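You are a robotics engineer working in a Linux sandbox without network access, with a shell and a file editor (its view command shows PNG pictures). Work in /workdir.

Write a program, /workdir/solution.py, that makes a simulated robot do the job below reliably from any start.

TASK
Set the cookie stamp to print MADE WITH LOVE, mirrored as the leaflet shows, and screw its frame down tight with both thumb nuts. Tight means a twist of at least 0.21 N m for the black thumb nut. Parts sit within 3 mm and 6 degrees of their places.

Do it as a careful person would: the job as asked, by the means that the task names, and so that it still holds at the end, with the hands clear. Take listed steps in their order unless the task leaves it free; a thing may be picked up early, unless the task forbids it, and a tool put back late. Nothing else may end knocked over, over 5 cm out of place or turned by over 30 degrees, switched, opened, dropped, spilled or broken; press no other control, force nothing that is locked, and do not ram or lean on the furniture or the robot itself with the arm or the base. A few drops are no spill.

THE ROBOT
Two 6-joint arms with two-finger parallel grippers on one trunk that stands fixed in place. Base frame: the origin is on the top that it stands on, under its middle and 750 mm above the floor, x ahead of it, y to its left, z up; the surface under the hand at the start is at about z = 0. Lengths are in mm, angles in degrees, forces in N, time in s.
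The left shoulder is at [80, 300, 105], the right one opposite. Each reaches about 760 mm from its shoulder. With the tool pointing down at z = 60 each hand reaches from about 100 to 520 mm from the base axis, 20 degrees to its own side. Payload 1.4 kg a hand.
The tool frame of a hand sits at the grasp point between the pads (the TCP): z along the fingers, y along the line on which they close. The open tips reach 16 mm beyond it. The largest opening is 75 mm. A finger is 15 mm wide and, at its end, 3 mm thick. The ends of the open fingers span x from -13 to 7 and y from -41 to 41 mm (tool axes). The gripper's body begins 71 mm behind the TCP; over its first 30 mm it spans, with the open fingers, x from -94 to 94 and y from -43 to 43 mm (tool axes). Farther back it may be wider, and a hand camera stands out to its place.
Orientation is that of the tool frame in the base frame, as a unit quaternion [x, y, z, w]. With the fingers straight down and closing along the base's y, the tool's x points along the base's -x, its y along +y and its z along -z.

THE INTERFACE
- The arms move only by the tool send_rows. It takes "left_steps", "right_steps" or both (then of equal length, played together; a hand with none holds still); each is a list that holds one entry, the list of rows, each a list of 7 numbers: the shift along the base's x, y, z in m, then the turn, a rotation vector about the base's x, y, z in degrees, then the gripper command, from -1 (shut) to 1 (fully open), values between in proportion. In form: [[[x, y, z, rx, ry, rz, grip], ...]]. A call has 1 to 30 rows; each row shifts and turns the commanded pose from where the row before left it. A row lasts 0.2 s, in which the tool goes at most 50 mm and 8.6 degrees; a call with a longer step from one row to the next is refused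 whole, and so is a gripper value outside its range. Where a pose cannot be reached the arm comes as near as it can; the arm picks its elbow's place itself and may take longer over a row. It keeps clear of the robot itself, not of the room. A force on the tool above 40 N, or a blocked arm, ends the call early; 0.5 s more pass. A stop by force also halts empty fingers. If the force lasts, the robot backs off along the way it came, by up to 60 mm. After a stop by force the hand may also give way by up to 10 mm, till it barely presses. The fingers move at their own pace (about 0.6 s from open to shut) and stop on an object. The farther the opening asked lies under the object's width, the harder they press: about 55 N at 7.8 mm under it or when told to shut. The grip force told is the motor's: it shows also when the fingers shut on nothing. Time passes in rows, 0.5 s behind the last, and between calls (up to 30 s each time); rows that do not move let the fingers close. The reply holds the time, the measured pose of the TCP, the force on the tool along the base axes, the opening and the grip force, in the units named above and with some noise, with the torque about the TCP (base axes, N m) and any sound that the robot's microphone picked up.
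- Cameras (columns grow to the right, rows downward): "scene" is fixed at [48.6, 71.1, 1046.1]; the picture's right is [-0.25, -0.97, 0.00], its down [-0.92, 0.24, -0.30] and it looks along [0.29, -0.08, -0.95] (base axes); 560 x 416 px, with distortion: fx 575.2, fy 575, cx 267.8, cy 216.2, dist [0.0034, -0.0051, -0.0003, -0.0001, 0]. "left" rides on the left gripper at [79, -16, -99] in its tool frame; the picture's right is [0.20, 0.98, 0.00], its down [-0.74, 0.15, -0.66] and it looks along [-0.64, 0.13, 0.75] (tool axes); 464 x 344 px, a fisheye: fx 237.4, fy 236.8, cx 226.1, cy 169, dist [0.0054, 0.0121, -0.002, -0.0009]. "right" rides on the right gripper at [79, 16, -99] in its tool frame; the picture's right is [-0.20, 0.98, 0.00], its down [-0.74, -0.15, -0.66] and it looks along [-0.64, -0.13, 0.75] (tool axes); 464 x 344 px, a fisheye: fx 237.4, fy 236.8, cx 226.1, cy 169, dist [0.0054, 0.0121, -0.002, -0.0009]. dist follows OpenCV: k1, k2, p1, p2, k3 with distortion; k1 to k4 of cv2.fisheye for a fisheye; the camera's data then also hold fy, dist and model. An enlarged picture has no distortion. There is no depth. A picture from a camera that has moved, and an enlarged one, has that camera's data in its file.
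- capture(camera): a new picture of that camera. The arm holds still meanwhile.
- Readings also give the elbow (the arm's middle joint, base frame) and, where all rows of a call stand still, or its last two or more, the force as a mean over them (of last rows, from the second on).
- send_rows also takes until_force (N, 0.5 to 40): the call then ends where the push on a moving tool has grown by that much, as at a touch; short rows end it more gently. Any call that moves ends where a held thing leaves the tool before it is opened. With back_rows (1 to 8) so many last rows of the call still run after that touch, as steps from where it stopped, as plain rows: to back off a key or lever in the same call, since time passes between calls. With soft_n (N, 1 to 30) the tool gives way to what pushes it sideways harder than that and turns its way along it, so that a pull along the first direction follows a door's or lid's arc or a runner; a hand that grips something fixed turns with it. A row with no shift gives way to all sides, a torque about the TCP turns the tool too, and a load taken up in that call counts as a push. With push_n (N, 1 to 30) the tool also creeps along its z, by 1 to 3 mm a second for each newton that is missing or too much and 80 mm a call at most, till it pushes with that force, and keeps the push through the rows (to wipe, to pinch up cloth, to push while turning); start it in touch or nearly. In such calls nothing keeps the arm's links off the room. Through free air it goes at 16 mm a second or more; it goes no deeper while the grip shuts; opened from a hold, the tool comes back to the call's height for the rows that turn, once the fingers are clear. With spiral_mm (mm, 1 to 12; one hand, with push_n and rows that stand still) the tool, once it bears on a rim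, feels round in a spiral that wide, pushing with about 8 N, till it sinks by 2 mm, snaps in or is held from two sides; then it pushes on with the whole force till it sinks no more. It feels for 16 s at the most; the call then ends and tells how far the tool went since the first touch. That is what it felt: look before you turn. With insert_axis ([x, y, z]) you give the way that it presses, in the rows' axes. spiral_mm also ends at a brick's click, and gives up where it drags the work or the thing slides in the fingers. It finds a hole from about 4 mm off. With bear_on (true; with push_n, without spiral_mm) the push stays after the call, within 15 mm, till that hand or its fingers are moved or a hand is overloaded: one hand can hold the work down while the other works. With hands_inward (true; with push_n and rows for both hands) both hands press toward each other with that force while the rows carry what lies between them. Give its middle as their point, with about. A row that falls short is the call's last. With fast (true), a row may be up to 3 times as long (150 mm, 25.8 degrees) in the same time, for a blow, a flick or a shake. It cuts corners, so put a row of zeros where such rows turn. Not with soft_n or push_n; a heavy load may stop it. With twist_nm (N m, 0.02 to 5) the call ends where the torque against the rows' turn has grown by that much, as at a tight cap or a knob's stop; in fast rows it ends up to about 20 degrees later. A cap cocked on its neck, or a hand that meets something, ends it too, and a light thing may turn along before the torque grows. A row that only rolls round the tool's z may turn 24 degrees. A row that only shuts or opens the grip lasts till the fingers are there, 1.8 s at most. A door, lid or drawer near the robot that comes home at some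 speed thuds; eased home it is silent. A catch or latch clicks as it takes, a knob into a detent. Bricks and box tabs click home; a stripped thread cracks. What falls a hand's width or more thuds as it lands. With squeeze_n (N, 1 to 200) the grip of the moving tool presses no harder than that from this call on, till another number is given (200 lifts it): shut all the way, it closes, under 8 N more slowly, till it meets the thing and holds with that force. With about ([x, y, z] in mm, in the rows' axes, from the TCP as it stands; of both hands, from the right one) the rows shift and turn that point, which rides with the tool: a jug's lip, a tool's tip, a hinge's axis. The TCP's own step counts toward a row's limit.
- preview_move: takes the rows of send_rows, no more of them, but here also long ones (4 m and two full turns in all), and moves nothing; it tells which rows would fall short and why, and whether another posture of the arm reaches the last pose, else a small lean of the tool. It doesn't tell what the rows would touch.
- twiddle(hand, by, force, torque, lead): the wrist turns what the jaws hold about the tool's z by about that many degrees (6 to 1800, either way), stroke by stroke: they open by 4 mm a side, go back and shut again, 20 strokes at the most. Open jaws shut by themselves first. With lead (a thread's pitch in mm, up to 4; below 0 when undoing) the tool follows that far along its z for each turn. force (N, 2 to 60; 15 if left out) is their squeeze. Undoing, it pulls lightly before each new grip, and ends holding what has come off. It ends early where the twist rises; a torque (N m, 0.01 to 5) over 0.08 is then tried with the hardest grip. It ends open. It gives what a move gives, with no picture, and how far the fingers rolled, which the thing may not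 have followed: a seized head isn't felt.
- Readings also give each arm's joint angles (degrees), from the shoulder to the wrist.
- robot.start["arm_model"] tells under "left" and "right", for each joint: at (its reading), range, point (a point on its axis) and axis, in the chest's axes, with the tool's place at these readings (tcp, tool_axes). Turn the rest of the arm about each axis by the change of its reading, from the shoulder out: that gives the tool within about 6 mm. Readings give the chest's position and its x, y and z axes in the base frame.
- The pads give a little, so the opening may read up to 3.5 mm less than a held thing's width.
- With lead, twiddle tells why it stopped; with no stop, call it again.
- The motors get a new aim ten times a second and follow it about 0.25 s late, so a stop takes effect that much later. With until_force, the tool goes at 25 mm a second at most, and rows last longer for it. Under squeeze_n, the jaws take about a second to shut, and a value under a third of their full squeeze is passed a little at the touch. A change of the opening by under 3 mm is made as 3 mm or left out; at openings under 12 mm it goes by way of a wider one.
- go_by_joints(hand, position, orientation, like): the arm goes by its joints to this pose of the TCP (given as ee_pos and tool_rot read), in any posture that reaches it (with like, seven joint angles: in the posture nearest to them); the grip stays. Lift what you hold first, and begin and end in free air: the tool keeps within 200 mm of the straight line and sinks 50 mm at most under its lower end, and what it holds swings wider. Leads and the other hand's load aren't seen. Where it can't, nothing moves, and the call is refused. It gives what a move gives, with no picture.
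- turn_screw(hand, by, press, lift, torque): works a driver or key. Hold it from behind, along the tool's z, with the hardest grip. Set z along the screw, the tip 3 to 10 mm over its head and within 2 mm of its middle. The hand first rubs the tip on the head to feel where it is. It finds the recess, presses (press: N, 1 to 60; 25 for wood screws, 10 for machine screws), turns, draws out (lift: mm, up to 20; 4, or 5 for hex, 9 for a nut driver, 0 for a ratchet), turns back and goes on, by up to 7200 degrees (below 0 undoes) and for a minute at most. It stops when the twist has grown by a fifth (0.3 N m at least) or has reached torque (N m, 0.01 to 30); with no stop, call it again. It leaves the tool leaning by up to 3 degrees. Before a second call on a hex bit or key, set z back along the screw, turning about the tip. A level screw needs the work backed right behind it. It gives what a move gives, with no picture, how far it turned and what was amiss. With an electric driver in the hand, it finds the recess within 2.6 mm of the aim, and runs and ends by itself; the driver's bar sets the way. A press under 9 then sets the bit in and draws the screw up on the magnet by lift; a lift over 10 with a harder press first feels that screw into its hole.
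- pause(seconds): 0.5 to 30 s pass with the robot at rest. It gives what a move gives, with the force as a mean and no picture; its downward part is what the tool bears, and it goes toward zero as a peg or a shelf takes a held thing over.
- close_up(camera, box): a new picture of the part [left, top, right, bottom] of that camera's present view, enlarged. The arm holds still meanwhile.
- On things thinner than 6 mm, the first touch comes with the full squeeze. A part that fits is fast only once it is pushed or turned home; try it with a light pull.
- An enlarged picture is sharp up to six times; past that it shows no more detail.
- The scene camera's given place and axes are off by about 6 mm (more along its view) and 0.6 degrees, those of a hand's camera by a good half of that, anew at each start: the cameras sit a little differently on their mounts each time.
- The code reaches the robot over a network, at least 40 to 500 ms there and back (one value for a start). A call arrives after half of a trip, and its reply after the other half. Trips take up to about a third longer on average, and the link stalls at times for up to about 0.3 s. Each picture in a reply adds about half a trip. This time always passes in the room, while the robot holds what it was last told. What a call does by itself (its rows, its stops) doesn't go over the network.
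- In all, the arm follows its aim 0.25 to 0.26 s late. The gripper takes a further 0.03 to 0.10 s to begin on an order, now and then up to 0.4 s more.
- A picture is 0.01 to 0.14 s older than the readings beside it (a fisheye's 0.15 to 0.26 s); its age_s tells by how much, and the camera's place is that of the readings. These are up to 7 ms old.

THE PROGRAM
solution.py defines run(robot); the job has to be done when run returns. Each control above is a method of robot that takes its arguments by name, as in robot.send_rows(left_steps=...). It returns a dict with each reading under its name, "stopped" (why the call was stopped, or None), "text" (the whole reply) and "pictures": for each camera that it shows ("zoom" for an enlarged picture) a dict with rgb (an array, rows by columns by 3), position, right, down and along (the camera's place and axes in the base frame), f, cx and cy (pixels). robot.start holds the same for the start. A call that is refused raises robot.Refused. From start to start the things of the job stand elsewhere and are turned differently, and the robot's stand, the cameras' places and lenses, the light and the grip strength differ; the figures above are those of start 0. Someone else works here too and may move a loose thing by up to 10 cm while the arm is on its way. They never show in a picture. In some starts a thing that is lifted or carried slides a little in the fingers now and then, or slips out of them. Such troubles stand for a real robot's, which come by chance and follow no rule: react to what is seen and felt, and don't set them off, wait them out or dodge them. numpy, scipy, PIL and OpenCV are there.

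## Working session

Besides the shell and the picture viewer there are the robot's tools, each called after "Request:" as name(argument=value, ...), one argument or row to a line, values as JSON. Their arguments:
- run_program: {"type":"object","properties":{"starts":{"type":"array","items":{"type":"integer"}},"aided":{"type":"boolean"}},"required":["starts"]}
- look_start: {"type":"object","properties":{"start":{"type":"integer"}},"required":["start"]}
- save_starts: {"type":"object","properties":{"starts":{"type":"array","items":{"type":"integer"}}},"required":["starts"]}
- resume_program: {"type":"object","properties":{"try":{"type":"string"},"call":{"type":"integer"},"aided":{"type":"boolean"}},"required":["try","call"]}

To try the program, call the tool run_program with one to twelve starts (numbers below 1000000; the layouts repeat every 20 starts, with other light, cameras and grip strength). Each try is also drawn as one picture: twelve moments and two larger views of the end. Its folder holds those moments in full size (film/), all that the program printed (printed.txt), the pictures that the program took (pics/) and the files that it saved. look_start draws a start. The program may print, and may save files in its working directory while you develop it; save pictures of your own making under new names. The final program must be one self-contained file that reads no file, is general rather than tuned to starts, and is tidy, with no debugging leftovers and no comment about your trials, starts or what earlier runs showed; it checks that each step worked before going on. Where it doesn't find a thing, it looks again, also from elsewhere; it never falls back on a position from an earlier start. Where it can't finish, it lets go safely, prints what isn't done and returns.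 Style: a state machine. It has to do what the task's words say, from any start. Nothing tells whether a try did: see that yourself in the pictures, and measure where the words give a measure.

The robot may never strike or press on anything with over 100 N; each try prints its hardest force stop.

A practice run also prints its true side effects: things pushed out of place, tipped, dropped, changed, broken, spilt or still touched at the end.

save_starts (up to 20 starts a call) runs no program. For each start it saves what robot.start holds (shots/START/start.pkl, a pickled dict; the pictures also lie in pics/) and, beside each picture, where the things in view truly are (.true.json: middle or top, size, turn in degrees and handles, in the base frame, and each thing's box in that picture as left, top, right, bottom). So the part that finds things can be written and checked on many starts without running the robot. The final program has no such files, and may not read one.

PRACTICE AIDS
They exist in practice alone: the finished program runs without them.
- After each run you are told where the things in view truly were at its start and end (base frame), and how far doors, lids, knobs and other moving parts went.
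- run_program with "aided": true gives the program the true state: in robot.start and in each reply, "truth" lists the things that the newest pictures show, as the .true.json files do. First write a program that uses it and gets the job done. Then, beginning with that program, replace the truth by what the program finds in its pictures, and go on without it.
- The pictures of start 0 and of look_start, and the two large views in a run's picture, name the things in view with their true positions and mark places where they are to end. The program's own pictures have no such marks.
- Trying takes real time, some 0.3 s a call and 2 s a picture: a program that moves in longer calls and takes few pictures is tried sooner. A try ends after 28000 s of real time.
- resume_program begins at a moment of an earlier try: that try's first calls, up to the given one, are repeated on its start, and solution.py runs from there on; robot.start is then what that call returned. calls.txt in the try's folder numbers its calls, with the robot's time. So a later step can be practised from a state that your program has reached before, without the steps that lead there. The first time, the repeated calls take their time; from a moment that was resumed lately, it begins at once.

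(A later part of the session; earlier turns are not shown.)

```bash
cd /workdir && cat src/70_cell.py src/80_survey.py
```

```text
# ----------------------------------------------------------------------------------------------
# The workplace: both arms, and what is known of the things on the table
# ----------------------------------------------------------------------------------------------


class Workplace:
    TABLE = (np.eye(4), prism(rectangle(900, 900), -50, 0))
    TRUNK = (np.eye(4), prism(rectangle(45, 45), 0, 900))
    NEAREST_LEAFLET = (shift(470, 0, 0) @ turn(0, Leaflet.LEAN, 0), prism(rectangle(40, 900, 40, 0), 0, Leaflet.LENGTH))

    def __init__(self, robot):
        self.left, self.right = self.arms = [Arm(robot, side) for side in ("left", "right")]
        self.arm = None  # the one at work; the other is parked
        self.things = []
        self.doubted = []  # points at which an unknown thing seemed to lie
        self.tried = Counter()  # how often an arm has used a grasp since a part last went in
        self.body = [(shift(*arm.chain.foot, 0), prism(rectangle(45, 45), 0, 190)) for arm in self.arms] + [self.TRUNK]
        self.carried = self.held = self.grasp = None  # the thing in the hand, its pose there, and the grasp

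    def every(self, kind):
        return [thing for thing in self.things if thing.shape is kind or type(thing.shape) is kind]

    def one(self, kind):
        return next(iter(self.every(kind)), None)

    @property
    def block(self):
        return self.one(BLOCK)

    def on_block(self, thing):
        x, y, z = apply(inv(self.block.pose), thing.middle)
        return thing not in (self.block, self.carried) and abs(x) < 110 and abs(y) < 62.5 and z > -5

    def take(self, thing, grasp, held):
        self.carried, self.grasp, self.held = thing, grasp, held
        self.arm.load = apply(held, np.vstack(thing.shape.solids)) if thing else np.zeros((0, 3))

    def forget(self, thing):
        self.things = [other for other in self.things if other is not thing]

    def move_block(self, place):
        change = place @ inv(self.block.pose)
        for thing in [self.block, *filter(self.on_block, self.things)]:
            thing.pose = change @ thing.pose

    def grounded(self, thing):
        """The pose of a loose part with its height, which the arms misjudge, put right by what it lies on."""
        if not isinstance(thing.shape, (Tile, Frame, Nut)) or thing is self.carried or self.on_block(thing):
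            return thing.pose
        floors = [0.0]
        for slab in self.every(Slab):
            inside = (slab.shape.outline[2] - np.abs(apply(inv(slab.pose), thing.middle)[:2])).min()
            if inside > -15:
                floors = [slab.shape.floor] + (floors if inside < 15 else [])
        error = min(np.array(floors) - thing.points[:, 2].min(), key=abs)
        return shift(0, 0, max(error, -8)) @ thing.pose

    def obstacles(self, apart_from):
        others = [(self.grounded(thing), thing.shape.solids) for thing in self.things if thing is not apart_from]
        return Obstacles([self.TABLE, *self.body] + [(place, solid) for place, solids in others for solid in solids])

    @property
    def tall(self):
        leaflet = self.one(LEAFLET)
        return Obstacles([(leaflet.pose, Leaflet.solids[0]) if leaflet else self.NEAREST_LEAFLET, *self.body])

    # Going places

    def park(self, arm):
        arm.travel(np.array([20 if arm is self.left else -20, -90, 80, 85, 0, 0.0]), self.tall)

    def use(self, arm):
        if arm is not self.arm:
            self.park(self.right if arm is self.left else self.left)
            self.arm = arm
        return arm

    def nearer_arm(self, point):
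        if self.carried:
            return self.arm
        return min(self.arms, key=lambda arm: norm(point[:2] - arm.chain.foot) - 60 * (arm is self.arm))

    def visit(self, point, distances, slants=(15,), unlike=()):
        """Brings a camera to see a point: from above, or from as far as can be from some views."""
        arm = self.use(self.nearer_arm(point))

        def merit(angles):
            eye = (arm.tool_at(angles) @ arm.mount)[:3, 3]
            sight = (eye - point) / norm(eye - point)
            novelty = min((norm(sight - (view.eye - point) / norm(view.eye - point)) for view in unlike), default=0)
            return sight[2] + novelty - norm(eye - point) / 600 - np.abs(angles - arm.angles).max() / 1500

        for target in np.linspace(point, [300, arm.chain.foot[1] / 2, 0], 8):
            choices = [angles for slant in slants for angles in arm.viewpoints(target, distances, self.tall, slant)]
            if choices:
                return arm.travel(max(choices, key=merit), self.tall)
        raise Mishap(f"no camera gets a view of {np.round(point)}")

    # Looking

    def look(self, points=None):
        if self.carried:
            self.carried.pose = self.arm.tool @ self.held
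        return self.arm.look(points)

    def unexplained(self, view):
        """The view with all known parts masked."""
        return view.masked([hull for thing in self.things if not isinstance(thing.shape, (Slab, Leaflet, Block))
                            for hull in thing.hulls])

    def screened(self, view, points, *apart_from):
        """The view with the known things masked that may stand between the camera and some points."""
        hulls, level = [], (points[:, 2].min() + points[:, 2].max()) / 2
        for thing in (thing for thing in self.things if thing not in apart_from):
            local = apply(inv(thing.pose), np.vstack([points, view.eye]))
            for solid, hull in zip(thing.shape.solids, thing.hulls):
                beside = np.maximum(local.min(axis=0) - solid.max(axis=0), solid.min(axis=0) - local.max(axis=0))
                if beside.max() < -3.5 and hull[:, 2].max() > level + 2:
                    hulls.append(hull)
        return view.masked(hulls)

    def look_at(self, thing, margin):
        """An enlarged picture of a thing, and its shape as far as the block lets it show."""
        if thing is self.carried:
            thing.pose = self.arm.tool @ self.held
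        sunk = isinstance(thing.shape, Tile) and self.on_block(thing)
        shape = Tile(thing.shape.letter, sunk=True) if sunk else thing.shape
        view = self.look(thing.surroundings(margin))
        return self.screened(view, Thing(shape, thing.pose).points, thing), shape

    def measure(self, thing, stray=4.0):
        """Fits a thing that lies about where it is thought to be. Tells whether it was seen there."""
        view, shape = self.look_at(thing, 6 + 3 * stray)
        guesses = [shift(x, y, 0) @ thing.pose
                   for x, y in [(0, 0), *circle(1.2 * stray, corners=6), *circle(2.6 * stray, corners=12)]]
        freedom = [2 * stray, 2 * stray, 2.5, 2.5, 2.5, 8]
        if self.on_block(thing):
            fit = refit(view, shape, thing.pose, shape.PLAY, [shift(0, 0, 6) @ thing.pose, *guesses], freedom)
        else:
            fit = best_fit([view], shape, guesses, freedom, COARSE, 0.75)
        if fit.support < 0.5 or fit.count < 25:
            return False
        thing.pose = fit.pose
        return True

    def measure_neighbours(self, thing, before):
        """Brings the tiles around a thing that was just measured into line with it."""
        step = thing.pose[:3, 3] - before[:3, 3]
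        for other in self.every(Tile):
            if other is not thing and not self.on_block(other) and apart(other.pose, thing.pose) < 75:
                other.pose = shift(*step) @ other.pose
                if apart(other.pose, thing.pose) < 42:
                    self.measure(other, 2.0)

    def measure_block(self):
        """Fits the block to a picture of it, which takes out what the arm is off by in this posture."""
        block = self.block
        view = self.look(apply(block.pose, prism(Block.OUTLINE, -10, 0)))
        view = self.screened(view, block.points, block)
        level = shift(*block.pose[:2, 3], Block.HEIGHT) @ spin(yaw_of(block.pose))
        fit = best_fit([view], BLOCK, [block.pose, level], [4, 4, 2, 0.5, 0.5, 2], COARSE, 0.8, prior=level)
        if fit.support < 0.6:
            raise Mishap("the block is not where it was")
        self.move_block(fit.pose)

    def measure_held(self):
        """Fits the thing in the hand. It may sink between the pads, but hardly shifts or turns otherwise."""
        thing, tool = self.carried, self.arm.tool
        view, shape = self.look_at(thing, 10)
        pads = shift(*apply(tool, [0, 0, Fingers.TIP - 4])) @ spin(bearing(tool[:3, 1]) - 90)
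        sunk = [shift(0, 0, -depth) @ thing.pose for depth in (0, 3.5, 7)]
        fit = refit(view, shape, thing.pose, [0.04, 0.05, 0.4, 0.1, 0.2, 0.1], sunk, [1.5, 0.4, 2, 1, 1.5, 1], pads)
        if fit.support < 0.35:
            raise Mishap(f"the {thing.shape.name} is not seen in the fingers")
        self.take(thing, self.grasp, inv(tool) @ fit.pose)
        thing.pose = fit.pose

    def check_room(self, point, radius):
        """Makes sure that no tile has come to lie unnoticed where the hand is about to go down."""
        view = self.unexplained(self.look(point + prism(rectangle(radius + 15, radius + 15), 0)))
        for patch in pink_patches(view, self.block.pose, 220):
            if norm((patch - point)[:2]) < radius and all(norm(patch - other) > 15 for other in self.doubted):
                self.doubted.append(patch)
                raise Mishap("something lies where the table was free")


# ----------------------------------------------------------------------------------------------
# Surveying the table
# ----------------------------------------------------------------------------------------------

TILE_SIDE = [(300, 110), (430, 60), (430, 320), (290, 340)]
FRAME_SIDE = [(290, -110), (430, -150), (430, -380), (280, -390)]
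MIDDLE = (200, 0)  # both arms reach the table around here


def overviews(place, spots, round_number=0):
    """Wide pictures of these spots; each round looks from somewhat else."""
    views = []
    for x, y in spots:
        point = np.array([x, y, 0.0]) + heading(110 * round_number) * 45 * (round_number > 0)
        place.visit(point, (270, 310), slants=(24,))
        views.append(place.look())
    return views


def block_guesses(view, like):
    yield like
    for height in (0, 20, -20):
        for guess in search_flat([view], Block.FIGURE, like[:3, 3] + [0, 0, height], 260):
            yield nearest_turn(guess, like, 180)


def sight_block(view, like, shape=BLOCK):
    """The block's pose in one picture, turned nearest to the given one; None unless it is clear."""
    guesses = (guess @ shift(x, 0, 0) for guess in block_guesses(view, like) for x in (0, -21.5, 21.5))
    fit = best_fit([view], shape, guesses, [20, 20, 20, 5, 5, 5], (8, 5, 3, 1.5, 0.8, 0.5), 0.88)
    return nearest_turn(fit.pose, like, 180) if fit.support > 0.8 and fit.count > 120 else None


def find_block(place, like):
    load = [apply(inv(like), hull) for thing in place.things if place.on_block(thing) for hull in thing.hulls]
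    for round_number, spot in itertools.product(range(3), [like[:2, 3], (330, 60), (330, -180)]):
        view, = overviews(place, [spot], round_number)
        found = sight_block(view.masked(place.carried.hulls if place.carried else []), like, Block(load))
        if found is not None:
            return shift(*found[:2, 3], Block.HEIGHT) @ spin(yaw_of(found))
    raise Mishap("the block is not found")


def calibrate(place):
    """Looks at the block from many postures of each arm, and at the fingertips on the way."""
    block = find_block(place, shift(330, -60, Block.HEIGHT) @ spin(-90))
    sightings, mounts = [], {}
    for arm in sorted(place.arms, key=lambda arm: arm is not place.arm):
        place.use(arm)
        tips, own = [], []
        for angles in spread_out(list(arm.viewpoints(block[:3, 3], (170, 210, 260), place.tall)), 9):
            arm.travel(angles, place.tall)
            if arm not in mounts:
                tips.append(arm.look(apply(arm.tool, FINGERTIPS)))
                tips[-1].camera, tips[-1].blockers = arm.read_mount, []
                if len(tips) > 1 and find_mount(arm, tips):
                    mounts[arm] = arm.mount.copy()
            view = arm.look(apply(block, prism(rectangle(130, 85), 0)))
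            seen = sight_block(view, block)
            if seen is not None:
                own.append((arm, arm.angles + arm.play, inv(view.camera) @ seen))
                block = seen
        if arm not in mounts or len(own) < 5:
            raise Mishap(f"the {arm.side} arm could not be calibrated")
        sightings += own
        block = solve_offsets(sightings, mounts, block)
    place.things = [Thing(BLOCK, nearest_turn(block, spin(-90), 180))]


def note_flat(place, fit, shape):
    """Takes a found tray, board, leaflet or frame into what is known."""
    if fit.support > 0.3 and not place.one(shape):
        place.things.append(Thing(shape, fit.pose))


def off_leaflet(place, point):
    """Whether a patch is a thing on the table rather than print on the leaflet."""
    leaflet = place.one(LEAFLET)
    through, across, _ = apply(inv(leaflet.pose), point) if leaflet else (-1, 0, 0)
    return through < 0 or abs(across) > Leaflet.HALF_WIDTH + 5


def close_view(place, point, unlike, half=26):
    place.visit(point, (170, 200, 240), slants=(15, 30) if unlike else (15,), unlike=unlike)
    return place.look(point + prism(rectangle(half, half), -14, 14))


def examine_tile(place, point):
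    views = []
    for _ in range(3):
        views.append(place.unexplained(close_view(place, point, views)))
        tile = find_upright_tile(views[-1], point)
        if tile:
            return tile
    fit = find_toppled_tile(views, point)
    if fit.support < 0.55:
        return None
    readings = [read_letter(view, fit.pose) for view in views if lean_of(fit.pose) < 45]
    return next(filter(None, readings), Thing(TILES[None], fit.pose))


def examine_nut(place, point):
    views, known, middle = [], [hull for nut in place.every(NUT) for hull in nut.hulls], point
    for half in (36, 26):
        view = close_view(place, middle, views, half).masked(known)
        views.append(place.screened(view, middle + prism(rectangle(12, 12), -6, 6), place.block))
        middle = views[0].on_level(dark_middle(views[0], point), point[2])
    fit = find_nut(views, point)
    return Thing(NUT, fit.pose) if fit.support > 0.65 else None


def note_small(place, thing):
    """Takes a found tile or nut into what is known, unless it is there already."""
    if thing and all(norm(thing.middle - other.middle) > 12 for other in place.every(type(thing.shape))):
        place.things.append(thing)


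def find_tiles(place, views):
    """Has a close look at each pink patch in turn, the nearest first, till all are explained."""
    tried = []
    while len(tried) < 40:
        points = [point for view in views for point in pink_patches(place.unexplained(view), place.block.pose)
                  if off_leaflet(place, point) and all(norm(point - other) > 9 for other in tried)]
        if not points:
            return
        tried.append(min(points, key=lambda point: norm(point - place.arm.tool[:3, 3])))
        note_small(place, examine_tile(place, tried[-1]))


def find_nuts(place, views):
    """Has a close look at the black patches, the clearest first, till both nuts are known."""
    patches = [patch for view in views for patch in black_patches(place.unexplained(view), place.block.pose)]
    points = [point for _, point in sorted(patches, key=lambda patch: -patch[0]) if off_leaflet(place, point)]
    if any(map(place.on_block, place.every(FRAME))):
        points[:0] = apply(place.block.pose, [(x, 0, 12) for x in (-Block.STUD_X, Block.STUD_X)])
    tried = []
    for point in points:
        nuts = [nut.middle for nut in place.every(NUT)]
        if len(nuts) < 2 and len(tried) < 8 and all(norm(point - other) > 25 for other in tried + nuts):
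            tried.append(point)
            note_small(place, examine_nut(place, point))


def find_frame(place, views, centre):
    for guess in search_flat([place.unexplained(view) for view in views], Frame.FIGURE, np.r_[centre, 12.0], 330):
        if place.one(FRAME) or guess[0, 3] > 560:
            continue
        place.visit(guess[:3, 3], (200, 240, 280))
        view = place.unexplained(place.look(Thing(FRAME, guess).surroundings(20)))
        guesses = [guess] + [other for height in (12, 38)
                             for other in search_flat([view], Frame.FIGURE, np.r_[guess[:2, 3], height], 110, 2)]
        fit = best_fit([view], FRAME, guesses, [15, 15, 10, 5, 5, 5], (6, 4, 2, 1, 0.6), 0.85)
        if fit.support > 0.72:
            note_flat(place, fit, FRAME)


def survey_tiles(place, round_number):
    """Looks for the tray, the leaflet and the tiles."""
    views = overviews(place, TILE_SIDE + [MIDDLE, *FRAME_SIDE[:2]] * (round_number > 0), round_number)
    masked = [place.unexplained(view).masked(place.block.hulls) for view in views]
    note_flat(place, find_flat(masked, TRAY, [TRAY.outline], (360, 240, TRAY.height), 330, TRAY.height), TRAY)
    tray = [hull for thing in place.every(TRAY) for hull in thing.hulls]
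    note_flat(place, find_leaflet([view.masked(tray) for view in masked]), LEAFLET)
    find_tiles(place, views)


def survey_fittings(place, round_number):
    """Looks for the board, the frame and the thumb nuts."""
    views = overviews(place, FRAME_SIDE + [MIDDLE, *TILE_SIDE[:2]] * (round_number > 0), round_number)
    masked = [place.unexplained(view).masked(place.block.hulls) for view in views]
    note_flat(place, find_flat(masked, BOARD, [BOARD.outline], (370, -330, BOARD.height), 300, BOARD.height), BOARD)
    find_frame(place, views if round_number else masked, (370, -260))
    find_nuts(place, views)


def inspect_block(place, things):
    """Measures things on the block from above, and forgets those that aren't seen from any side."""
    views = []
    while things and len(views) < 3:
        place.visit(place.block.pose[:3, 3], (200, 240), slants=(15, 30), unlike=views)
        place.measure_block()
        views.append(place.look())
        things = [thing for thing in things if not place.measure(thing, 1.5)]
    for thing in things:
        place.forget(thing)
```

```bash
cd /workdir && cat src/85_handling.py; sed -n '/^def refit/,/^def [a-z]*(/p' src/30_vision.py src/65_finding.py; grep -n "PLAY" src/20_shapes.py; python dev/show.py a.png 021_start66:193,194,181
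```

```text
# ----------------------------------------------------------------------------------------------
# Picking up, putting down and setting in
# ----------------------------------------------------------------------------------------------

RUN_UP = 15.0  # mm from which the hand comes down to a pose that it has to hit well


def reach(arm, tool):
    angles = arm.angles_for(tool, -0.5)
    if angles is None:
        raise Mishap(f"the {arm.side} arm does not reach the pose")
    return angles


def hover(place, angles, rise):
    """Travels to so many mm above these angles and settles there."""
    arm = place.arm
    goal = arm.above(angles, rise)
    arm.travel(arm.above(goal, RUN_UP), place.tall)
    arm.settle(goal, RUN_UP)


def close_in(place, thing, stance):
    """Brings the open fingers around a thing, to the tool pose that stance gives for it.

    Returns the height from which they came down.
    """
    arm = place.arm
    rise = thing.points[:, 2].max() + 12 - apply(stance(), hand_points(arm.opening)[0])[:, 2].min()
    mapped = thing.pose
    for _ in range(3):
        before = thing.pose
        hover(place, reach(arm, stance()), rise)
        if place.on_block(thing):
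            place.measure_block()
        if not place.measure(thing):
            place.forget(thing)
            raise Mishap(f"the {thing.shape.name} is not where it was")
        if apart(before, thing.pose) < 6:
            break
    if not place.on_block(thing):
        place.measure_neighbours(thing, mapped)
        place.check_room(stance()[:3, 3], 40)
    planner, jaws = Planner(place, thing, []), Grasp(None, arm.opening - 2 * JAW_ROOM, False)
    if planner.hand_cost(arm, planner.start @ inv(thing.pose) @ stance(), jaws, 0.5) == NEVER:
        raise Replan(f"the {thing.shape.name} needs another grasp")
    for attempt in range(5):
        arm.settle(reach(arm, stance()), rise)
        if norm(difference(arm.tool, stance())[:3]) < 1.6 + 0.4 * attempt:
            return rise
    raise Mishap(f"the fingers do not get around the {thing.shape.name}")


def pick_up(place, arm, thing, grasp):
    place.use(arm).opening = opening_for(grasp)
    place.tried[arm, grasp] += 1
    rise = close_in(place, thing, lambda: thing.pose @ grasp.tool)
    arm.grip(0, thing.shape.SQUEEZE)
    if not 0.6 * grasp.width < arm.gap < grasp.width + 4:
        gap = arm.gap
        arm.grip(opening_for(grasp))
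        raise Mishap(f"the fingers closed to {gap} mm on the {thing.shape.name}")
    slip = difference(thing.pose @ grasp.tool, arm.tool) * [1, 0, 1, 0, 1, 0]
    place.take(thing, grasp, inv(grasp.tool @ displacement(slip)))
    arm.lift(rise + 8)
    place.measure_held()


def let_go(place, rise):
    arm = place.arm
    place.carried.pose = arm.tool @ place.held
    arm.grip(max(opening_for(place.grasp), round(arm.gap + 2 * JAW_ROOM)))
    place.take(None, None, None)
    arm.lift(rise)


def put_down(place, planner):
    """Puts the carried thing on a free spot of the table and has a look at how it came to lie."""
    arm, thing = place.arm, place.carried
    cost, tool, after = planner.put_down(arm, place.grasp, place.held, most_lean=32)
    if cost == NEVER:
        raise Mishap(f"there is no way to put the {thing.shape.name} down")
    hover(place, reach(arm, tool), 26)
    place.check_room(after[:3, 3], 35)
    arm.settle(reach(arm, shift(0, 0, 4) @ tool), 22)
    arm.touch_down(place.held[:3, 3], (tool @ place.held)[2, 3] - 3)
    arm.ease()
    let_go(place, 28)
    thing.pose = after
    if lean_of(planner.start) < 30 and place.measure(thing):
        return
    place.forget(thing)
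    examine = {Tile: examine_tile, Nut: examine_nut}.get(type(thing.shape))
    found = examine and examine(place, thing.middle)
    if not found:
        raise Mishap(f"the {thing.shape.name} is not where it was put")
    place.things.append(found)


def set_down_blindly(place, planner):
    """Lets the carried thing go just above a free spot, however it may sit in the fingers."""
    arm, thing = place.arm, place.carried
    spot = planner.spots[0]
    yaws = bearing(spot[:2] - arm.chain.foot) + np.array([90, -90, 45, -45, 0])
    tools = [pinch(spot + [0, 0, 22], yaw, 0, 0) for yaw in yaws]
    hover(place, reach(arm, min(tools, key=lambda tool: planner.hand_cost(arm, tool, place.grasp))), 15)
    arm.touch_down([0, 0, Fingers.TIP], 8)
    arm.ease()
    let_go(place, 28)
    place.forget(thing)


def line_up(place, seat, entry, rise, aside):
    """Brings the carried thing over its seat, which is given in the block's axes.

    It enters so many mm above the seat. Only the shoulder has to turn from here to there, so the
    other joints, which can't make small moves, stay as they are. The camera is least sure of
    distances, so the thing is aimed so many mm aside along its view.
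    """
    arm = place.arm

    def gate():
        return shift(*aside * heading(yaw_of(arm.tool)) + [0, 0, entry]) @ place.block.pose @ seat

    def entering(angles, height=0.0):
        return arm.swung(angles, place.held[:3, 3], gate()[2, 3] + height)

    hover(place, reach(arm, gate() @ inv(place.held)), rise)
    place.measure_held()
    place.measure_block()
    probes = np.vstack(place.carried.shape.solids)
    for attempt in range(7):
        arm.settle(entering(reach(arm, gate() @ inv(place.held)), 7), RUN_UP)
        place.measure_block()
        landing = arm.tool_at(entering(arm.angles + arm.play)) @ place.held
        if norm((apply(landing, probes) - apply(gate(), probes))[:, :2], axis=1).max() < 1.0 + 0.2 * attempt:
            return
    raise Mishap(f"the {place.carried.shape.name} could not be lined up")


def set_in(place, seat):
    """Lowers the carried thing into its seat, and lets go only once it has sunk in."""
    arm, thing = place.arm, place.carried
    entry, rise, inside, home = thing.shape.WAY_IN
    for aside in (0, 1.3, -1.3, 2.4, -2.4):
        line_up(place, seat, entry, rise, aside)
        floor, origin = (place.block.pose @ seat)[2, 3], place.held[:3, 3]
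        arm.touch_down(origin, floor + entry - 5)
        if any(arm.press(origin, floor + home, thing.shape.PUSH, stir) < floor + inside for stir in (False, True)):
            break
    else:
        raise Mishap(f"the {thing.shape.name} does not go in")
    let_go(place, 26)
    thing.pose = place.block.pose @ shift(0, 0, home) @ seat
    place.measure_block()
    if not place.measure(thing, 2.0):
        place.forget(thing)
        raise Mishap(f"the {thing.shape.name} is not seen in its place")


# ----------------------------------------------------------------------------------------------
# Screwing a thumb nut down, stroke by stroke
# ----------------------------------------------------------------------------------------------


class Screwing:
    OPENING = 40
    SNUG = 0.15  # N m by which the torque grows where a light stroke ends
    TIGHT = 0.48  # N m as read, which leaves well over the 0.21 asked for after the joints' friction

    def __init__(self, place, nut):
        self.place, self.nut = place, nut
        _, self.arm, self.tilt, self.first, self.last = min(self.ranges(), key=lambda choice: choice[0], default=[None] * 5)
        if not self.arm:
            raise Mishap("no hand has room to turn the thumb nut")

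    @property
    def height(self):
        """Of the nut's hub above the frame."""
        return apply(inv(self.place.block.pose), self.nut.pose[:3, 3])[2] - Frame.THICKNESS - Nut.HEIGHT

    def tool(self, yaw, tilt, sunk=0.0):
        return shift(*self.nut.pose[:3, 3]) @ pinch((0, 0, -4 - sunk), yaw, tilt, 4.5)

    def ranges(self):
        """Cost, arm, tilt, first and last yaw of each range through which a hand can turn the nut."""
        planner, wide = Planner(self.place, self.nut, []), Grasp(None, self.OPENING - 2 * JAW_ROOM, False)
        for arm, tilt in itertools.product(self.place.arms, (0, -10, -20, 10)):
            costs = [max(planner.hand_cost(arm, self.tool(-yaw, tilt, sunk), wide, 3) for sunk in (0, self.height))
                     for yaw in range(0, 360, 10)]
            for start, span in itertools.product(range(36), (60, 120, 180)):
                stretch = np.take(costs, range(start, start + span // 10 + 2), mode="wrap")
                if stretch.max() < NEVER:
                    yield stretch.mean() + 4000 / span, arm, tilt, -10 * start - 5, -10 * start - 5 - span

    def start_yaw(self):
        """The first yaw in the range at which the fingers meet two hollows of the knob."""
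        return self.first + wrap(yaw_of(self.nut.pose) - self.first + 25, 60) - 25

    def stance(self):
        return self.tool(self.start_yaw(), self.tilt)

    def take_hold(self, squeeze, by, step):
        """Grips the nut, and returns the arm's angles for turning it by so many degrees."""
        arm = self.arm
        axis = apply(inv(arm.tool), self.nut.pose[:3, 3]) * [1, 0, 1]
        arm.grip(0, squeeze)
        if abs(arm.gap - Nut.WIDTH) > 5:
            raise Mishap("the fingers missed the thumb nut")
        centre = apply(arm.tool, axis)
        return [reach(arm, shift(*centre - [0, 0, 2]) @ spin(-angle) @ shift(*-centre) @ arm.tool)
                for angle in np.linspace(0, by, math.ceil(by / step) + 1)[1:]]

    def stroke(self):
        """Turns the nut through the whole range with a light grip. Tells whether it resisted."""
        try:
            self.arm.follow(self.take_hold(8, self.start_yaw() - self.last, 7.5), rest=1, twist_nm=self.SNUG)
        except Stopped:
            return True
        return False

    def tighten(self, weight):
        """Turns the nut on step by step, bearing down so that the block stays put. Tells whether it got tight."""
        arm = self.arm
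        path = self.take_hold(200, 35, 4)
        bearing_down = arm.straining([0, 0, 0], [0, 0, -weight])
        arm.send([arm.angles + share * bearing_down for share in (0.5, 1, 1)])
        for angles in path:
            arm.send([angles + bearing_down] * 2)
            if arm.reply[f"{arm.side}_ft_torque"][2] > self.TIGHT:
                return True
        return False

    def let_go(self, start):
        """Opens the fingers, and tells by how much they have turned since that tool pose."""
        turned = wrap(yaw_of(start) - yaw_of(self.arm.tool) - 90) + 90
        self.nut.pose = self.nut.pose @ spin(-turned)
        self.arm.ease()
        self.arm.grip(self.OPENING)
        return turned

    def go_back(self, yaw):
        """Takes the open fingers from this yaw back around the nut, and looks at it."""
        arm, place, goal = self.arm, self.place, self.start_yaw()
        arm.follow([reach(arm, self.tool(angle, self.tilt))
                    for angle in np.linspace(yaw, goal, math.ceil(abs(goal - yaw) / 7.5) + 2)[1:]], rest=1)
        place.measure_block()
        if not place.measure(self.nut, 2.0) or norm(difference(arm.tool, self.stance())[:3]) > 4:
            close_in(place, self.nut, self.stance)

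    def run(self):
        self.place.use(self.arm).opening = self.OPENING
        close_in(self.place, self.nut, self.stance)
        resisted, stalls, turns, lowest = False, 0, 0.0, self.height
        while stalls < 6 and turns < (12 if lowest < 4.5 else 5):
            yaw, start, tight = self.start_yaw(), self.arm.tool, False
            if resisted and lowest < 2.5:
                tight, resisted = self.tighten(12 + 2 * stalls), False
            else:
                resisted = self.stroke()
            turned = self.let_go(start)
            if tight:
                self.arm.lift(26)
                return
            self.go_back(yaw - turned)
            stalls, turns, lowest = stalls + resisted, turns + turned / 360, min(lowest, self.height)
        raise Mishap("the thumb nut does not get tight")
def refit(view, shape, place, play, guesses, freedom, pivot=None):
    """The fit that keeps close to a pose, unless a free one from the guesses is clearly better."""
    steady = fit_shape([view], shape, place, play, FINE, pivot=pivot)
    if steady.support > 0.68 and steady.count > 30:
        return steady
    free = best_fit([view], shape, guesses, freedom, COARSE, 0.75, pivot=pivot)
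    if free.support > steady.support + 0.22 or steady.count < 25:
        return free
    if norm((free.pose - steady.pose)[:3, 3]) < 5:
        steady.support = max(steady.support, free.support)
    return steady


def search_flat(views, polygons, centre, half, count=3):
    """Likely level poses of a flat figure that looks the same when turned half round.

    The pictures are laid onto the level plane through centre, and the figure's sides are matched
    with the edges of the same direction there.
    """
    step = 2.0
    strength, known = 0, 0
    for view in views:
        plan, valid = view.from_above(np.log(view.rgb + 25), centre, half, step / 2)
        gx, gy = (cv2.Sobel(plan, cv2.CV_32F, *order, scale=1 / 8) for order in ((1, 0), (0, 1)))
        doubled = ((gx + 1j * gy) ** 2).sum(axis=2)
        doubled = doubled / (np.abs(doubled) + 0.04 ** 2)
        valid = cv2.erode(valid.astype(np.uint8), np.ones((5, 5), np.uint8))
        strength, known = strength + doubled * valid, known + valid
    strength = strength / np.maximum(known, 1)
    channels = [cv2.GaussianBlur(part.astype(np.float32), (0, 0), 1.2)[::2, ::2].copy()
                for part in (strength.real, strength.imag)]
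    sides = [(a, b) for polygon in polygons for a, b in zip(polygon, np.roll(polygon, -1, axis=0))]
    points = np.vstack([np.linspace(a, b, int(norm(b - a)) + 1) for a, b in sides])
    angles = np.concatenate([[bearing(b - a) + 90] * (int(norm(b - a)) + 1) for a, b in sides])
    radius = int(norm(points, axis=1).max() / step) + 1
    found = []
    for yaw in range(-180, 0, 2):
        u, v = np.round(points @ spin(yaw)[:2, :2].T / step).astype(int).T + radius
        score = 0
        for channel, wave in zip(channels, (np.cos, np.sin)):
            kernel = np.zeros((2 * radius + 1, 2 * radius + 1), np.float32)
            np.add.at(kernel, (v, u), wave(np.radians(2 * (angles + yaw))) / len(points))
            score = score + cv2.filter2D(channel, -1, kernel, borderType=cv2.BORDER_CONSTANT)
        _, best, _, (u, v) = cv2.minMaxLoc(score)
        found.append((best, shift(*(centre + [u * step - half, v * step - half, 0])) @ spin(yaw)))
    chosen = []
    for _, place in sorted(found, key=lambda item: -item[0]):
        if all(apart(place, other) > 8 or abs(wrap(yaw_of(place) - yaw_of(other), 180)) > 8 for other in chosen):
            chosen.append(place)
    return chosen[:count]



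# ----------------------------------------------------------------------------------------------
# Finding things in pictures
# ----------------------------------------------------------------------------------------------

BLOCK, FRAME, NUT, LEAFLET = Block(), Frame(), Nut(), Leaflet()
TILES = {letter: Tile(letter) for letter in [None, *Tile.STROKES]}


@dataclass(eq=False)
class Thing:
    shape: object
    pose: np.ndarray

    @property
    def hulls(self):
        return [apply(self.pose, solid) for solid in self.shape.solids]

    @property
    def points(self):
        return np.vstack(self.hulls)

    @property
    def middle(self):
        return (self.points.min(axis=0) + self.points.max(axis=0)) / 2

    def surroundings(self, margin):
        return self.middle + prism(rectangle(1, 1), -1, 1) * (np.ptp(self.points, axis=0) / 2 + margin)


def resting(shape, axes, point):
6:# below which it is surely in, and where it comes to rest. PLAY tells how it can stray on the block.
121:    WAY_IN, PLAY = (15, 20, 5, 0), (1, 1, 0.02, 0.02, 0.02, 1)
148:    WAY_IN, PLAY = (13.5, 18, 10, 6), (0.03, 0.03, 2, 0.1, 0.1, 15)
177:    WAY_IN, PLAY = (7.5, 24, 4, 0), (1, 1, 0.03, 0.1, 0.1, 2)
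```

View /workdir/view/a.png

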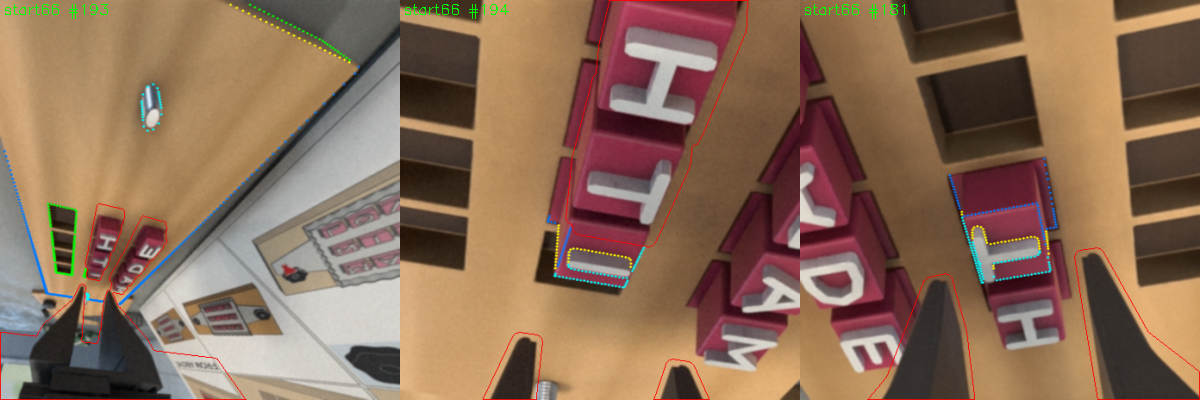

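```bash
cd /workdir && grep -n -E "^\[1[3-9][0-9][0-9]s" runs/021_start66/log.txt | grep -E "PICK|overviews|fit#|>>|things" | cut -d: -f2- | cut -c1-150 | awk 'NR>14' | head -40; echo ......; grep -E "^\[(18[6-9]|19|20|21)[0-9]*s" runs/021_start69/log.txt | grep -v "^\[[0-9]\{3\}s" | cut -c1-190 | head -120
```

```text
[1382s c649]     fit#217 tile with its letter hidden 1.00/155 [447.1 140.6   4. ] yaw 89.9 lean 0.2
[1386s c651]     fit#218 tile with its letter hidden 0.95/202 [335.6 155.9   3.9] yaw 37.9 lean 0.5
[1389s c653]     fit#219 tile with its letter hidden 0.94/157 [335.7 197.4   4.2] yaw 67.6 lean 1.2
[1392s c655]     fit#220 tile with its letter hidden 0.99/151 [446.1 287.7   3.2] yaw 89.8 lean 0.4
[1395s c657]     fit#221 tile with its letter hidden 1.00/147 [395.8 337.    3.4] yaw 90.0 lean 0.4
[1399s c659]     fit#222 tile with its letter hidden 0.82/181 [496.7 353.3  -1. ] yaw 49.0 lean 0.4
[1399s c659] things block[425, -54, 23] tile A[457, -69, 32] tile M[454, -91, 32] tile E[463, -27, 32] tile M[420, -87, 32] tile T[426, -44, 32] tile 
[1399s c659] PICK tile I [425.7 -65.9  13.4] inf left (13.7, [0.11, 0.45, -0.88]) cpu 33
[1399s c659] PICK tile I [425.7 -65.9  13.4] inf None None cpu 33
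[1429s c674] overviews # 223
[1429s c674]     fit#224 tray 0.78/408 [395.1 240.4  -3.3] yaw -89.9 lean 0.1
[1434s c676]     fit#225 tile with its letter hidden 0.85/144 [425.3 -64.8  13.4] yaw 81.1 lean 2.7
[1442s c679]     fit#226 tile with its letter hidden 0.98/198 [492.8  99.   -3.6] yaw 73.1 lean 0.1
[1444s c681]     fit#227 tile with its letter hidden 0.99/150 [446.2 140.9   2.2] yaw 90.0 lean 0.7
[1448s c683]     fit#228 tile with its letter hidden 0.99/158 [446.  286.6   2.8] yaw 89.7 lean 1.0
[1451s c685]     fit#229 tile with its letter hidden 0.75/202 [495.6 354.6  -3. ] yaw 49.2 lean 2.5
[1454s c687]     fit#230 tile with its letter hidden 0.99/177 [395.5 337.3   2.6] yaw 90.0 lean 1.0
[1458s c689]     fit#231 tile with its letter hidden 0.90/204 [335.8 198.9   3.3] yaw 67.4 lean 0.8
[1460s c691]     fit#232 tile with its letter hidden 0.99/157 [335.4 157.    3.5] yaw 38.0 lean 0.7
[1460s c691] things block[425, -54, 23] tile A[457, -69, 32] tile M[454, -91, 32] tile E[463, -27, 32] tile M[420, -87, 32] tile T[426, -44, 32] tile 
[1460s c691] PICK tile I [425.  -64.4  15.7] inf left (13.7, [0.12, 0.47, -0.88]) cpu 36
[1460s c691] PICK tile I [425.  -64.4  15.7] inf None None cpu 36
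[1492s c706] overviews # 233
[1492s c706]     fit#234 tray 0.79/545 [397.1 239.3  -0.2] yaw -90.0 lean 0.4
[1496s c708]     fit#235 tile with its letter hidden 0.79/157 [424.6 -64.4  13.5] yaw 81.3 lean 1.2
[1504s c711]     fit#236 tile with its letter hidden 0.98/197 [492.6  98.7  -3.3] yaw 73.0 lean 0.1
[1506s c713]     fit#237 tile with its letter hidden 1.00/203 [446.7 140.8   2.6] yaw 90.0 lean 0.7
[1510s c715]     fit#238 tile with its letter hidden 0.99/159 [445.5 286.9   2.5] yaw 89.9 lean 1.0
[1513s c717]     fit#239 tile with its letter hidden 0.95/198 [496.3 354.2  -2.5] yaw 49.0 lean 0.8
[1516s c719]     fit#240 tile with its letter hidden 1.00/203 [395.6 337.5   2.3] yaw 89.9 lean 0.8
[1520s c721]     fit#241 tile with its letter hidden 0.97/203 [335.7 198.6   3.2] yaw 67.5 lean 0.7
[1522s c723]     fit#242 tile with its letter hidden 1.00/159 [335.3 157.    3.6] yaw 38.1 lean 0.8
[1522s c723] things block[425, -54, 23] tile A[457, -69, 32] tile M[454, -91, 32] tile E[463, -27, 32] tile M[420, -87, 32] tile T[426, -44, 32] tile 
[1522s c723] PICK tile I [424.6 -64.7  13.5] inf left (13.7, [0.09, 0.47, -0.88]) cpu 40
[1522s c723] PICK tile I [424.6 -64.7  13.5] inf None None cpu 40
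[1553s c738] overviews # 243
[1553s c738]     fit#244 tray 0.89/465 [396.6 239.2  -0.7] yaw -90.1 lean 0.5
[1557s c740]     fit#245 tile with its letter hidden 0.77/170 [426.1 -64.7  15.6] yaw 81.3 lean 3.6
[1569s c744]     fit#246 tile with its letter hidden 0.97/156 [492.   96.8  -0.9] yaw 73.0 lean 0.1
[1572s c746]     fit#247 tile with its letter hidden 1.00/158 [446.6 140.7   3.6] yaw 90.0 lean 0.3
......
[21s c13]     fit#7 block 1.00/710 [290.5 -68.6  21.7] yaw -154.4 lean 2.8
[1861s c900]   call send_rows stopped in row 8 (right hand): the torque grew by the amount asked; the commanded pose is now the measured one ['stopped in row 8 (right hand): the torque grew 
[1861s c900]   stroke resisted True
[1863s c902]     grip (40,) 40.1 tool [380.5 -19.1  52. ] F [0.7 0.8 1. ]
[1863s c902]   STROKE 39 h -0.1 [-0.3, 0.2, 0.3] [-0.05, -0.07, -0.01] block -153.4 [299.8 -61.9]
[1865s c904]     fit#335 block 1.00/122 [297.5 -60.5  27.7] yaw -153.3 lean 0.3
[1865s c905]     fit#336 thumb nut 0.60/179 [380.3 -18.4  44.9] yaw 138.1 lean 0.6
[1865s c905]     fit#337 thumb nut 0.60/179 [380.3 -18.4  44.9] yaw 138.1 lean 0.6
[1865s c905]       refit moved [-1.  -0.5  0.3  1.1 -0.6  1.1]
[1871s c907]     settle right [ 2.5 -0.3  4.2 -0.4  0.7 -1.5] F [-2.2 -3.  -1.4]
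[1871s c908]     fit#338 block 1.00/171 [298.4 -61.5  27.8] yaw -153.7 lean 0.6
[1871s c909]     fit#339 thumb nut 0.67/177 [381.2 -19.5  43.8] yaw 138.0 lean 0.2
[1871s c909]     fit#340 thumb nut 0.67/177 [381.2 -19.5  43.8] yaw 138.0 lean 0.2
[1871s c909]       refit moved [ 0.6 -0.1 -0.6 -0.8  0.2  0.2]
[1875s c910]     settle right [-0.8 -0.9 -1.   0.4 -0.2 -0.2] F [ 0.6 -0.4  0. ]
[1876s c911]     grip (0, 200) 23.4 tool [381.5 -19.5  52.4] F [ 1.9 -0.4 -0.7]
[1882s c916]   tighten 16 True
[1884s c918]     grip (40,) 40.4 tool [380.5 -18.5  52.1] F [2.8 2.8 0.4]
[1884s c918]   STROKE 11 h -0.3 [-3.8, -4.5, 13.1] [0.22, 0.01, 0.54] block -153.7 [298.4 -61.5]
[1886s c919] >> The thumb nut is tight.
[1886s c919] STATE 919
[1888s c921]     fit#341 block 1.00/161 [298.9 -60.   27.7] yaw -153.5 lean 0.6
[1888s c923]     fit#342 thumb nut 0.72/86 [ 219.6 -102.6   56. ] yaw -171.3 lean 9.8
[1888s c923]     fit#343 thumb nut 0.72/86 [ 219.6 -102.6   56. ] yaw -171.3 lean 9.8
[1888s c923]       refit moved [-2.6  2.7 10.9 -0.7 10.3  2.4]
[1888s c924]     fit#344 thumb nut 0.79/188 [381.9 -18.3  44.9] yaw 127.3 lean 0.8
[1888s c924]     fit#345 thumb nut 0.79/188 [381.9 -18.3  44.9] yaw 127.3 lean 0.8
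[1888s c924]       refit moved [-0.7  0.   0.8  1.  -0.6  0.2]
[1888s c924] STATE 924
[1888s c924] PICK thumb nut [ 219.6 -102.6   56. ] 11 right (24.4, [0.17, 0.02, -0.99]) cpu 51
[1897s c926]     settle right [-0.8 -1.4 -3.5  0.5 -0.5 -0. ] F [-1.1  0.3 -0.5]
[1897s c927]     fit#346 block 1.00/293 [298.7 -56.7  27.6] yaw -153.4 lean 0.5
[1897s c928]     fit#347 thumb nut 0.80/204 [216.9 -98.2  45.4] yaw -171.0 lean 1.4
[1897s c928]     fit#348 thumb nut 0.80/204 [216.9 -98.2  45.4] yaw -171.0 lean 1.4
[1897s c928]       refit moved [  4.1  -1.6  -9.9  -1.2 -11.    0.2]
[1901s c929]     settle right [-0.4  0.6  1.   0.4 -0.   0.2] F [-0.1  0.  -0.7]
[1903s c930]     grip (0, 30) 23.6 tool [217.  -97.9  52. ] F [ 0.1  1.9 -0.2]
[1905s c932]     fit#349 thumb nut 0.62/124 [221.1 -98.3  64.8] yaw -170.1 lean 6.1
[1905s c932]     fit#350 thumb nut 0.62/124 [221.1 -98.3  64.8] yaw -170.1 lean 6.1
[1905s c932]       refit moved [-1.   0.5 -2.2 -1.2 -4.8  1.2]
[1905s c932]     held vs grasp [-0.9 -0.5  1.3 -1.2  4.8 -1.2]
[1911s c934]     settle right [ 4.5 -6.5  2.7  1.6  1.6  1.5] F [-0.2 -1.3 -4.2]
[1911s c935]     fit#351 thumb nut 0.59/123 [ 218.3 -104.9   70.2] yaw -157.2 lean 7.6
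[1911s c935]     fit#352 thumb nut 0.59/123 [ 218.3 -104.9   70.2] yaw -157.2 lean 7.6
[1911s c935]       refit moved [-3.3  0.3 -2.7  0.3 -5.9 -2. ]
[1911s c935]     held vs grasp [-3.9 -0.6  4.3 -0.7 10.7  0.8]
[1911s c936]     fit#353 block 0.05/182 [297.  -56.1  27.8] yaw -153.9 lean 0.1
[1911s c936] >> Setback: the block is not where it was.
[1912s c937]     grip (0, 30) 23.6 tool [ 213.6 -105.7   81.7] F [-0.6 -0.6 -3.9]
[1916s c939] overviews # 354
[1916s c939]     fit#355 block 0.67/123 [ 364.8 -245.5   49.1] yaw -176.8 lean 15.7
[1922s c941] overviews # 356
[1922s c941]     fit#357 block 0.65/114 [399.1  37.9  64.6] yaw 139.4 lean 17.8
[1928s c943] overviews # 358
[1928s c943]     fit#359 block 0.67/201 [ 422.6 -208.    19.7] yaw -70.2 lean 14.6
[1934s c945] overviews # 360
[1934s c945]     fit#361 block 0.75/108 [344.3 -71.5  25. ] yaw 139.0 lean 18.1
[1940s c947] overviews # 362
[1940s c947]     fit#363 block 0.76/96 [371.4  47.2  33. ] yaw 143.9 lean 17.8
[1946s c949] overviews # 364
[1946s c949]     fit#365 block 0.60/188 [ 348.8 -150.1  -28.9] yaw -149.8 lean 14.7
[1951s c951] overviews # 366
[1951s c951]     fit#367 block 0.72/117 [ 315.6 -132.9   56.9] yaw 133.8 lean 17.2
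[1956s c953] overviews # 368
[1956s c953]     fit#369 block 0.76/138 [353.8 -26.8  24.2] yaw 139.9 lean 17.4
[1962s c955] overviews # 370
[1962s c955]     fit#371 block 0.60/210 [ 394.8 -245.1  -13.7] yaw -73.0 lean 10.1
[1962s c955] >> Setback: the block is not found.
[1966s c956]     grip (0, 30) 23.8 tool [ 268.7 -173.6  148.9] F [1.4 4.2 1. ]
[1976s c958]     settle right [-0.  -7.4 -2.7  1.9 -1.3  0.5] F [-1.6 -2.5  0.2]
[1980s c960]     settle right [ -2.7  -7.5 -23.4   0.3  -0.3  -0.4] F [-2.2 -1.  15.4]
[1983s c961]     touch_down above aim 29.4
[1986s c963]     grip (33,) 32.9 tool [179.8  17.2  53.6] F [-0.7  0.5  0.3]
[1988s c965]     fit#372 thumb nut 0.30/195 [192.8   8.   12. ] yaw 147.5 lean 3.3
[1999s c970]     fit#373 thumb nut 0.63/303 [183.   17.3  42.7] yaw 150.6 lean 3.1
[1999s c970] >> Setback: the thumb nut is not where it was put.
[2007s c972] overviews # 374
[2007s c972]     fit#375 block 1.00/181 [268.8 -15.   28.6] yaw 163.5 lean 0.9
[2011s c975]   call send_rows None ['right hand out of reach, approached as far as the arm can: row 1 (row 1: joint 4 at its end (1 is at the shoulder); short by 4.0 mm and 1.0 degrees)']
[2011s c976] overviews # 376
[2024s c981]     fit#377 thumb nut 0.88/377 [180.2  17.2  46.7] yaw 23.7 lean 3.0
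[2024s c981] things block[269, -15, 22] tile D[270, -50, 31] tile E[291, -57, 31] tile H[300, -24, 31] tile M[229, -38, 31] tile I[259, -12, 31] tile M[238, -6, 31] tile A[249, -44, 31] boar
[2024s c981] STATE 981
[2024s c981] PICK thumb nut [180.2  17.2  46.7] 11 left (24.4, [-0.04, 0.03, -1.0]) cpu 84
[2040s c984]     settle left [-1.  -0.5 -3.9 -0.6  0.1  0.2] F [ 0.4 -0.5  1. ]
[2040s c985]     fit#378 block 0.66/366 [269.5 -14.2  27.1] yaw 162.6 lean 0.1
[2040s c986]     fit#379 thumb nut 0.72/167 [181.6  15.2  46.6] yaw 29.6 lean 1.0
[2040s c986]     fit#380 thumb nut 0.72/167 [181.6  15.2  46.6] yaw 29.6 lean 1.0
[2040s c986]       refit moved [-1.5 -3.9  1.1 -1.8 -1.2  6.8]
[2044s c987]     settle left [-0.8 -1.8  0.7  0.1  0.1  0.4] F [-0.1  0.7  0.6]
[2048s c988]     settle left [-0.1 -1.5 -0.2  0.1 -0.1  0.3] F [ 0.5  1.9 -0.5]
[2049s c989]     grip (0, 30) 23.6 tool [180.1  15.3  54.3] F [0.7 1.6 0.3]
[2051s c991]     fit#381 thumb nut 0.69/124 [174.6  18.6  68.4] yaw 29.6 lean 6.4
[2051s c991]     fit#382 thumb nut 0.69/124 [174.5  17.3  66.4] yaw 29.5 lean 3.5
[2051s c991]       refit moved [ 0.1 -0.  -0.   0.1  0.   0. ]
[2051s c991]     held vs grasp [-0.2  0.1  0.2  0.1  0.1 -0. ]
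[2057s c992]   call send_rows stopped in row 26 (left hand): the held thing left the tool; the commanded pose is now the measured one ['stopped in row 26 (left hand): the held thing left the
[2057s c992] >> Setback: the left arm stopped in row 26 (left hand): the held thing left the tool.
[2059s c993]     grip (0, 30) 0.0 tool [206.2 -15.6 127.6] F [-0.1  0.4  0.1]
[2059s c993] >> The thumb nut has slipped out of the fingers.
[2060s c994]     grip (40,) 40.0 tool [206.2 -15.6 127.8] F [-0.8 -0.8 -0.6]
[2062s c996] overviews # 383
[2062s c996]     fit#384 block 1.00/137 [265.3   6.1  28.4] yaw -156.3 lean 0.5
[2068s c1000] overviews # 385
[2080s c1005]     fit#386 thumb nut 0.85/371 [179.5 -30.7  47.3] yaw 146.3 lean 1.0
[2080s c1005] things block[265, 6, 22] tile D[289, -20, 31] tile E[309, -12, 31] tile H[295, 19, 31] tile M[250, -38, 31] tile I[255, 2, 31] tile M[236, -6, 31] tile A[269, -29, 31] board[36
[2080s c1005] STATE 1005
[2080s c1005] SCREW right 0 -195 -375
[2109s c1010]     settle right [ 2.  -0.8  7.6 -0.5  1.5  0.6] F [-0.4  0.7  0.3]
[2109s c1011]     fit#387 block 0.87/339 [262.7   7.8  28.7] yaw -155.4 lean 1.2
[2109s c1012]     fit#388 thumb nut 0.71/177 [178.5 -30.   46.5] yaw 146.9 lean 0.4
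[2109s c1012]     fit#389 thumb nut 0.71/177 [178.5 -30.   46.5] yaw 146.9 lean 0.4
[2109s c1012]       refit moved [-0.3 -0.9 -1.9  1.2  0.8 -0.2]
[2113s c1013]     settle right [ 0.6  0.5 -0.1  0.3  0.1  0.4] F [-0.8 -2.  -0.7]
[2115s c1014]     grip (0, 8) 24.0 tool [178.8 -30.5  54.2] F [-0.9 -1.5 -0.9]
[2120s c1015]   call send_rows stopped in row 11 (right hand): the torque grew by the amount asked; the commanded pose is now the measured one ['stopped in row 11 (right hand): the torque gr
[2120s c1015]   stroke resisted True
[2122s c1017]     grip (40,) 40.0 tool [177.7 -30.3  53.4] F [0.9 1.4 0.9]
[2122s c1017]   STROKE 63 h 0.6 [0.2, 0.4, 1.2] [0.02, 0.03, -0.13] block -155.4 [262.7   7.8]
[2125s c1019]     fit#390 block 1.00/329 [261.6   9.6  29.4] yaw -154.8 lean 1.0
```

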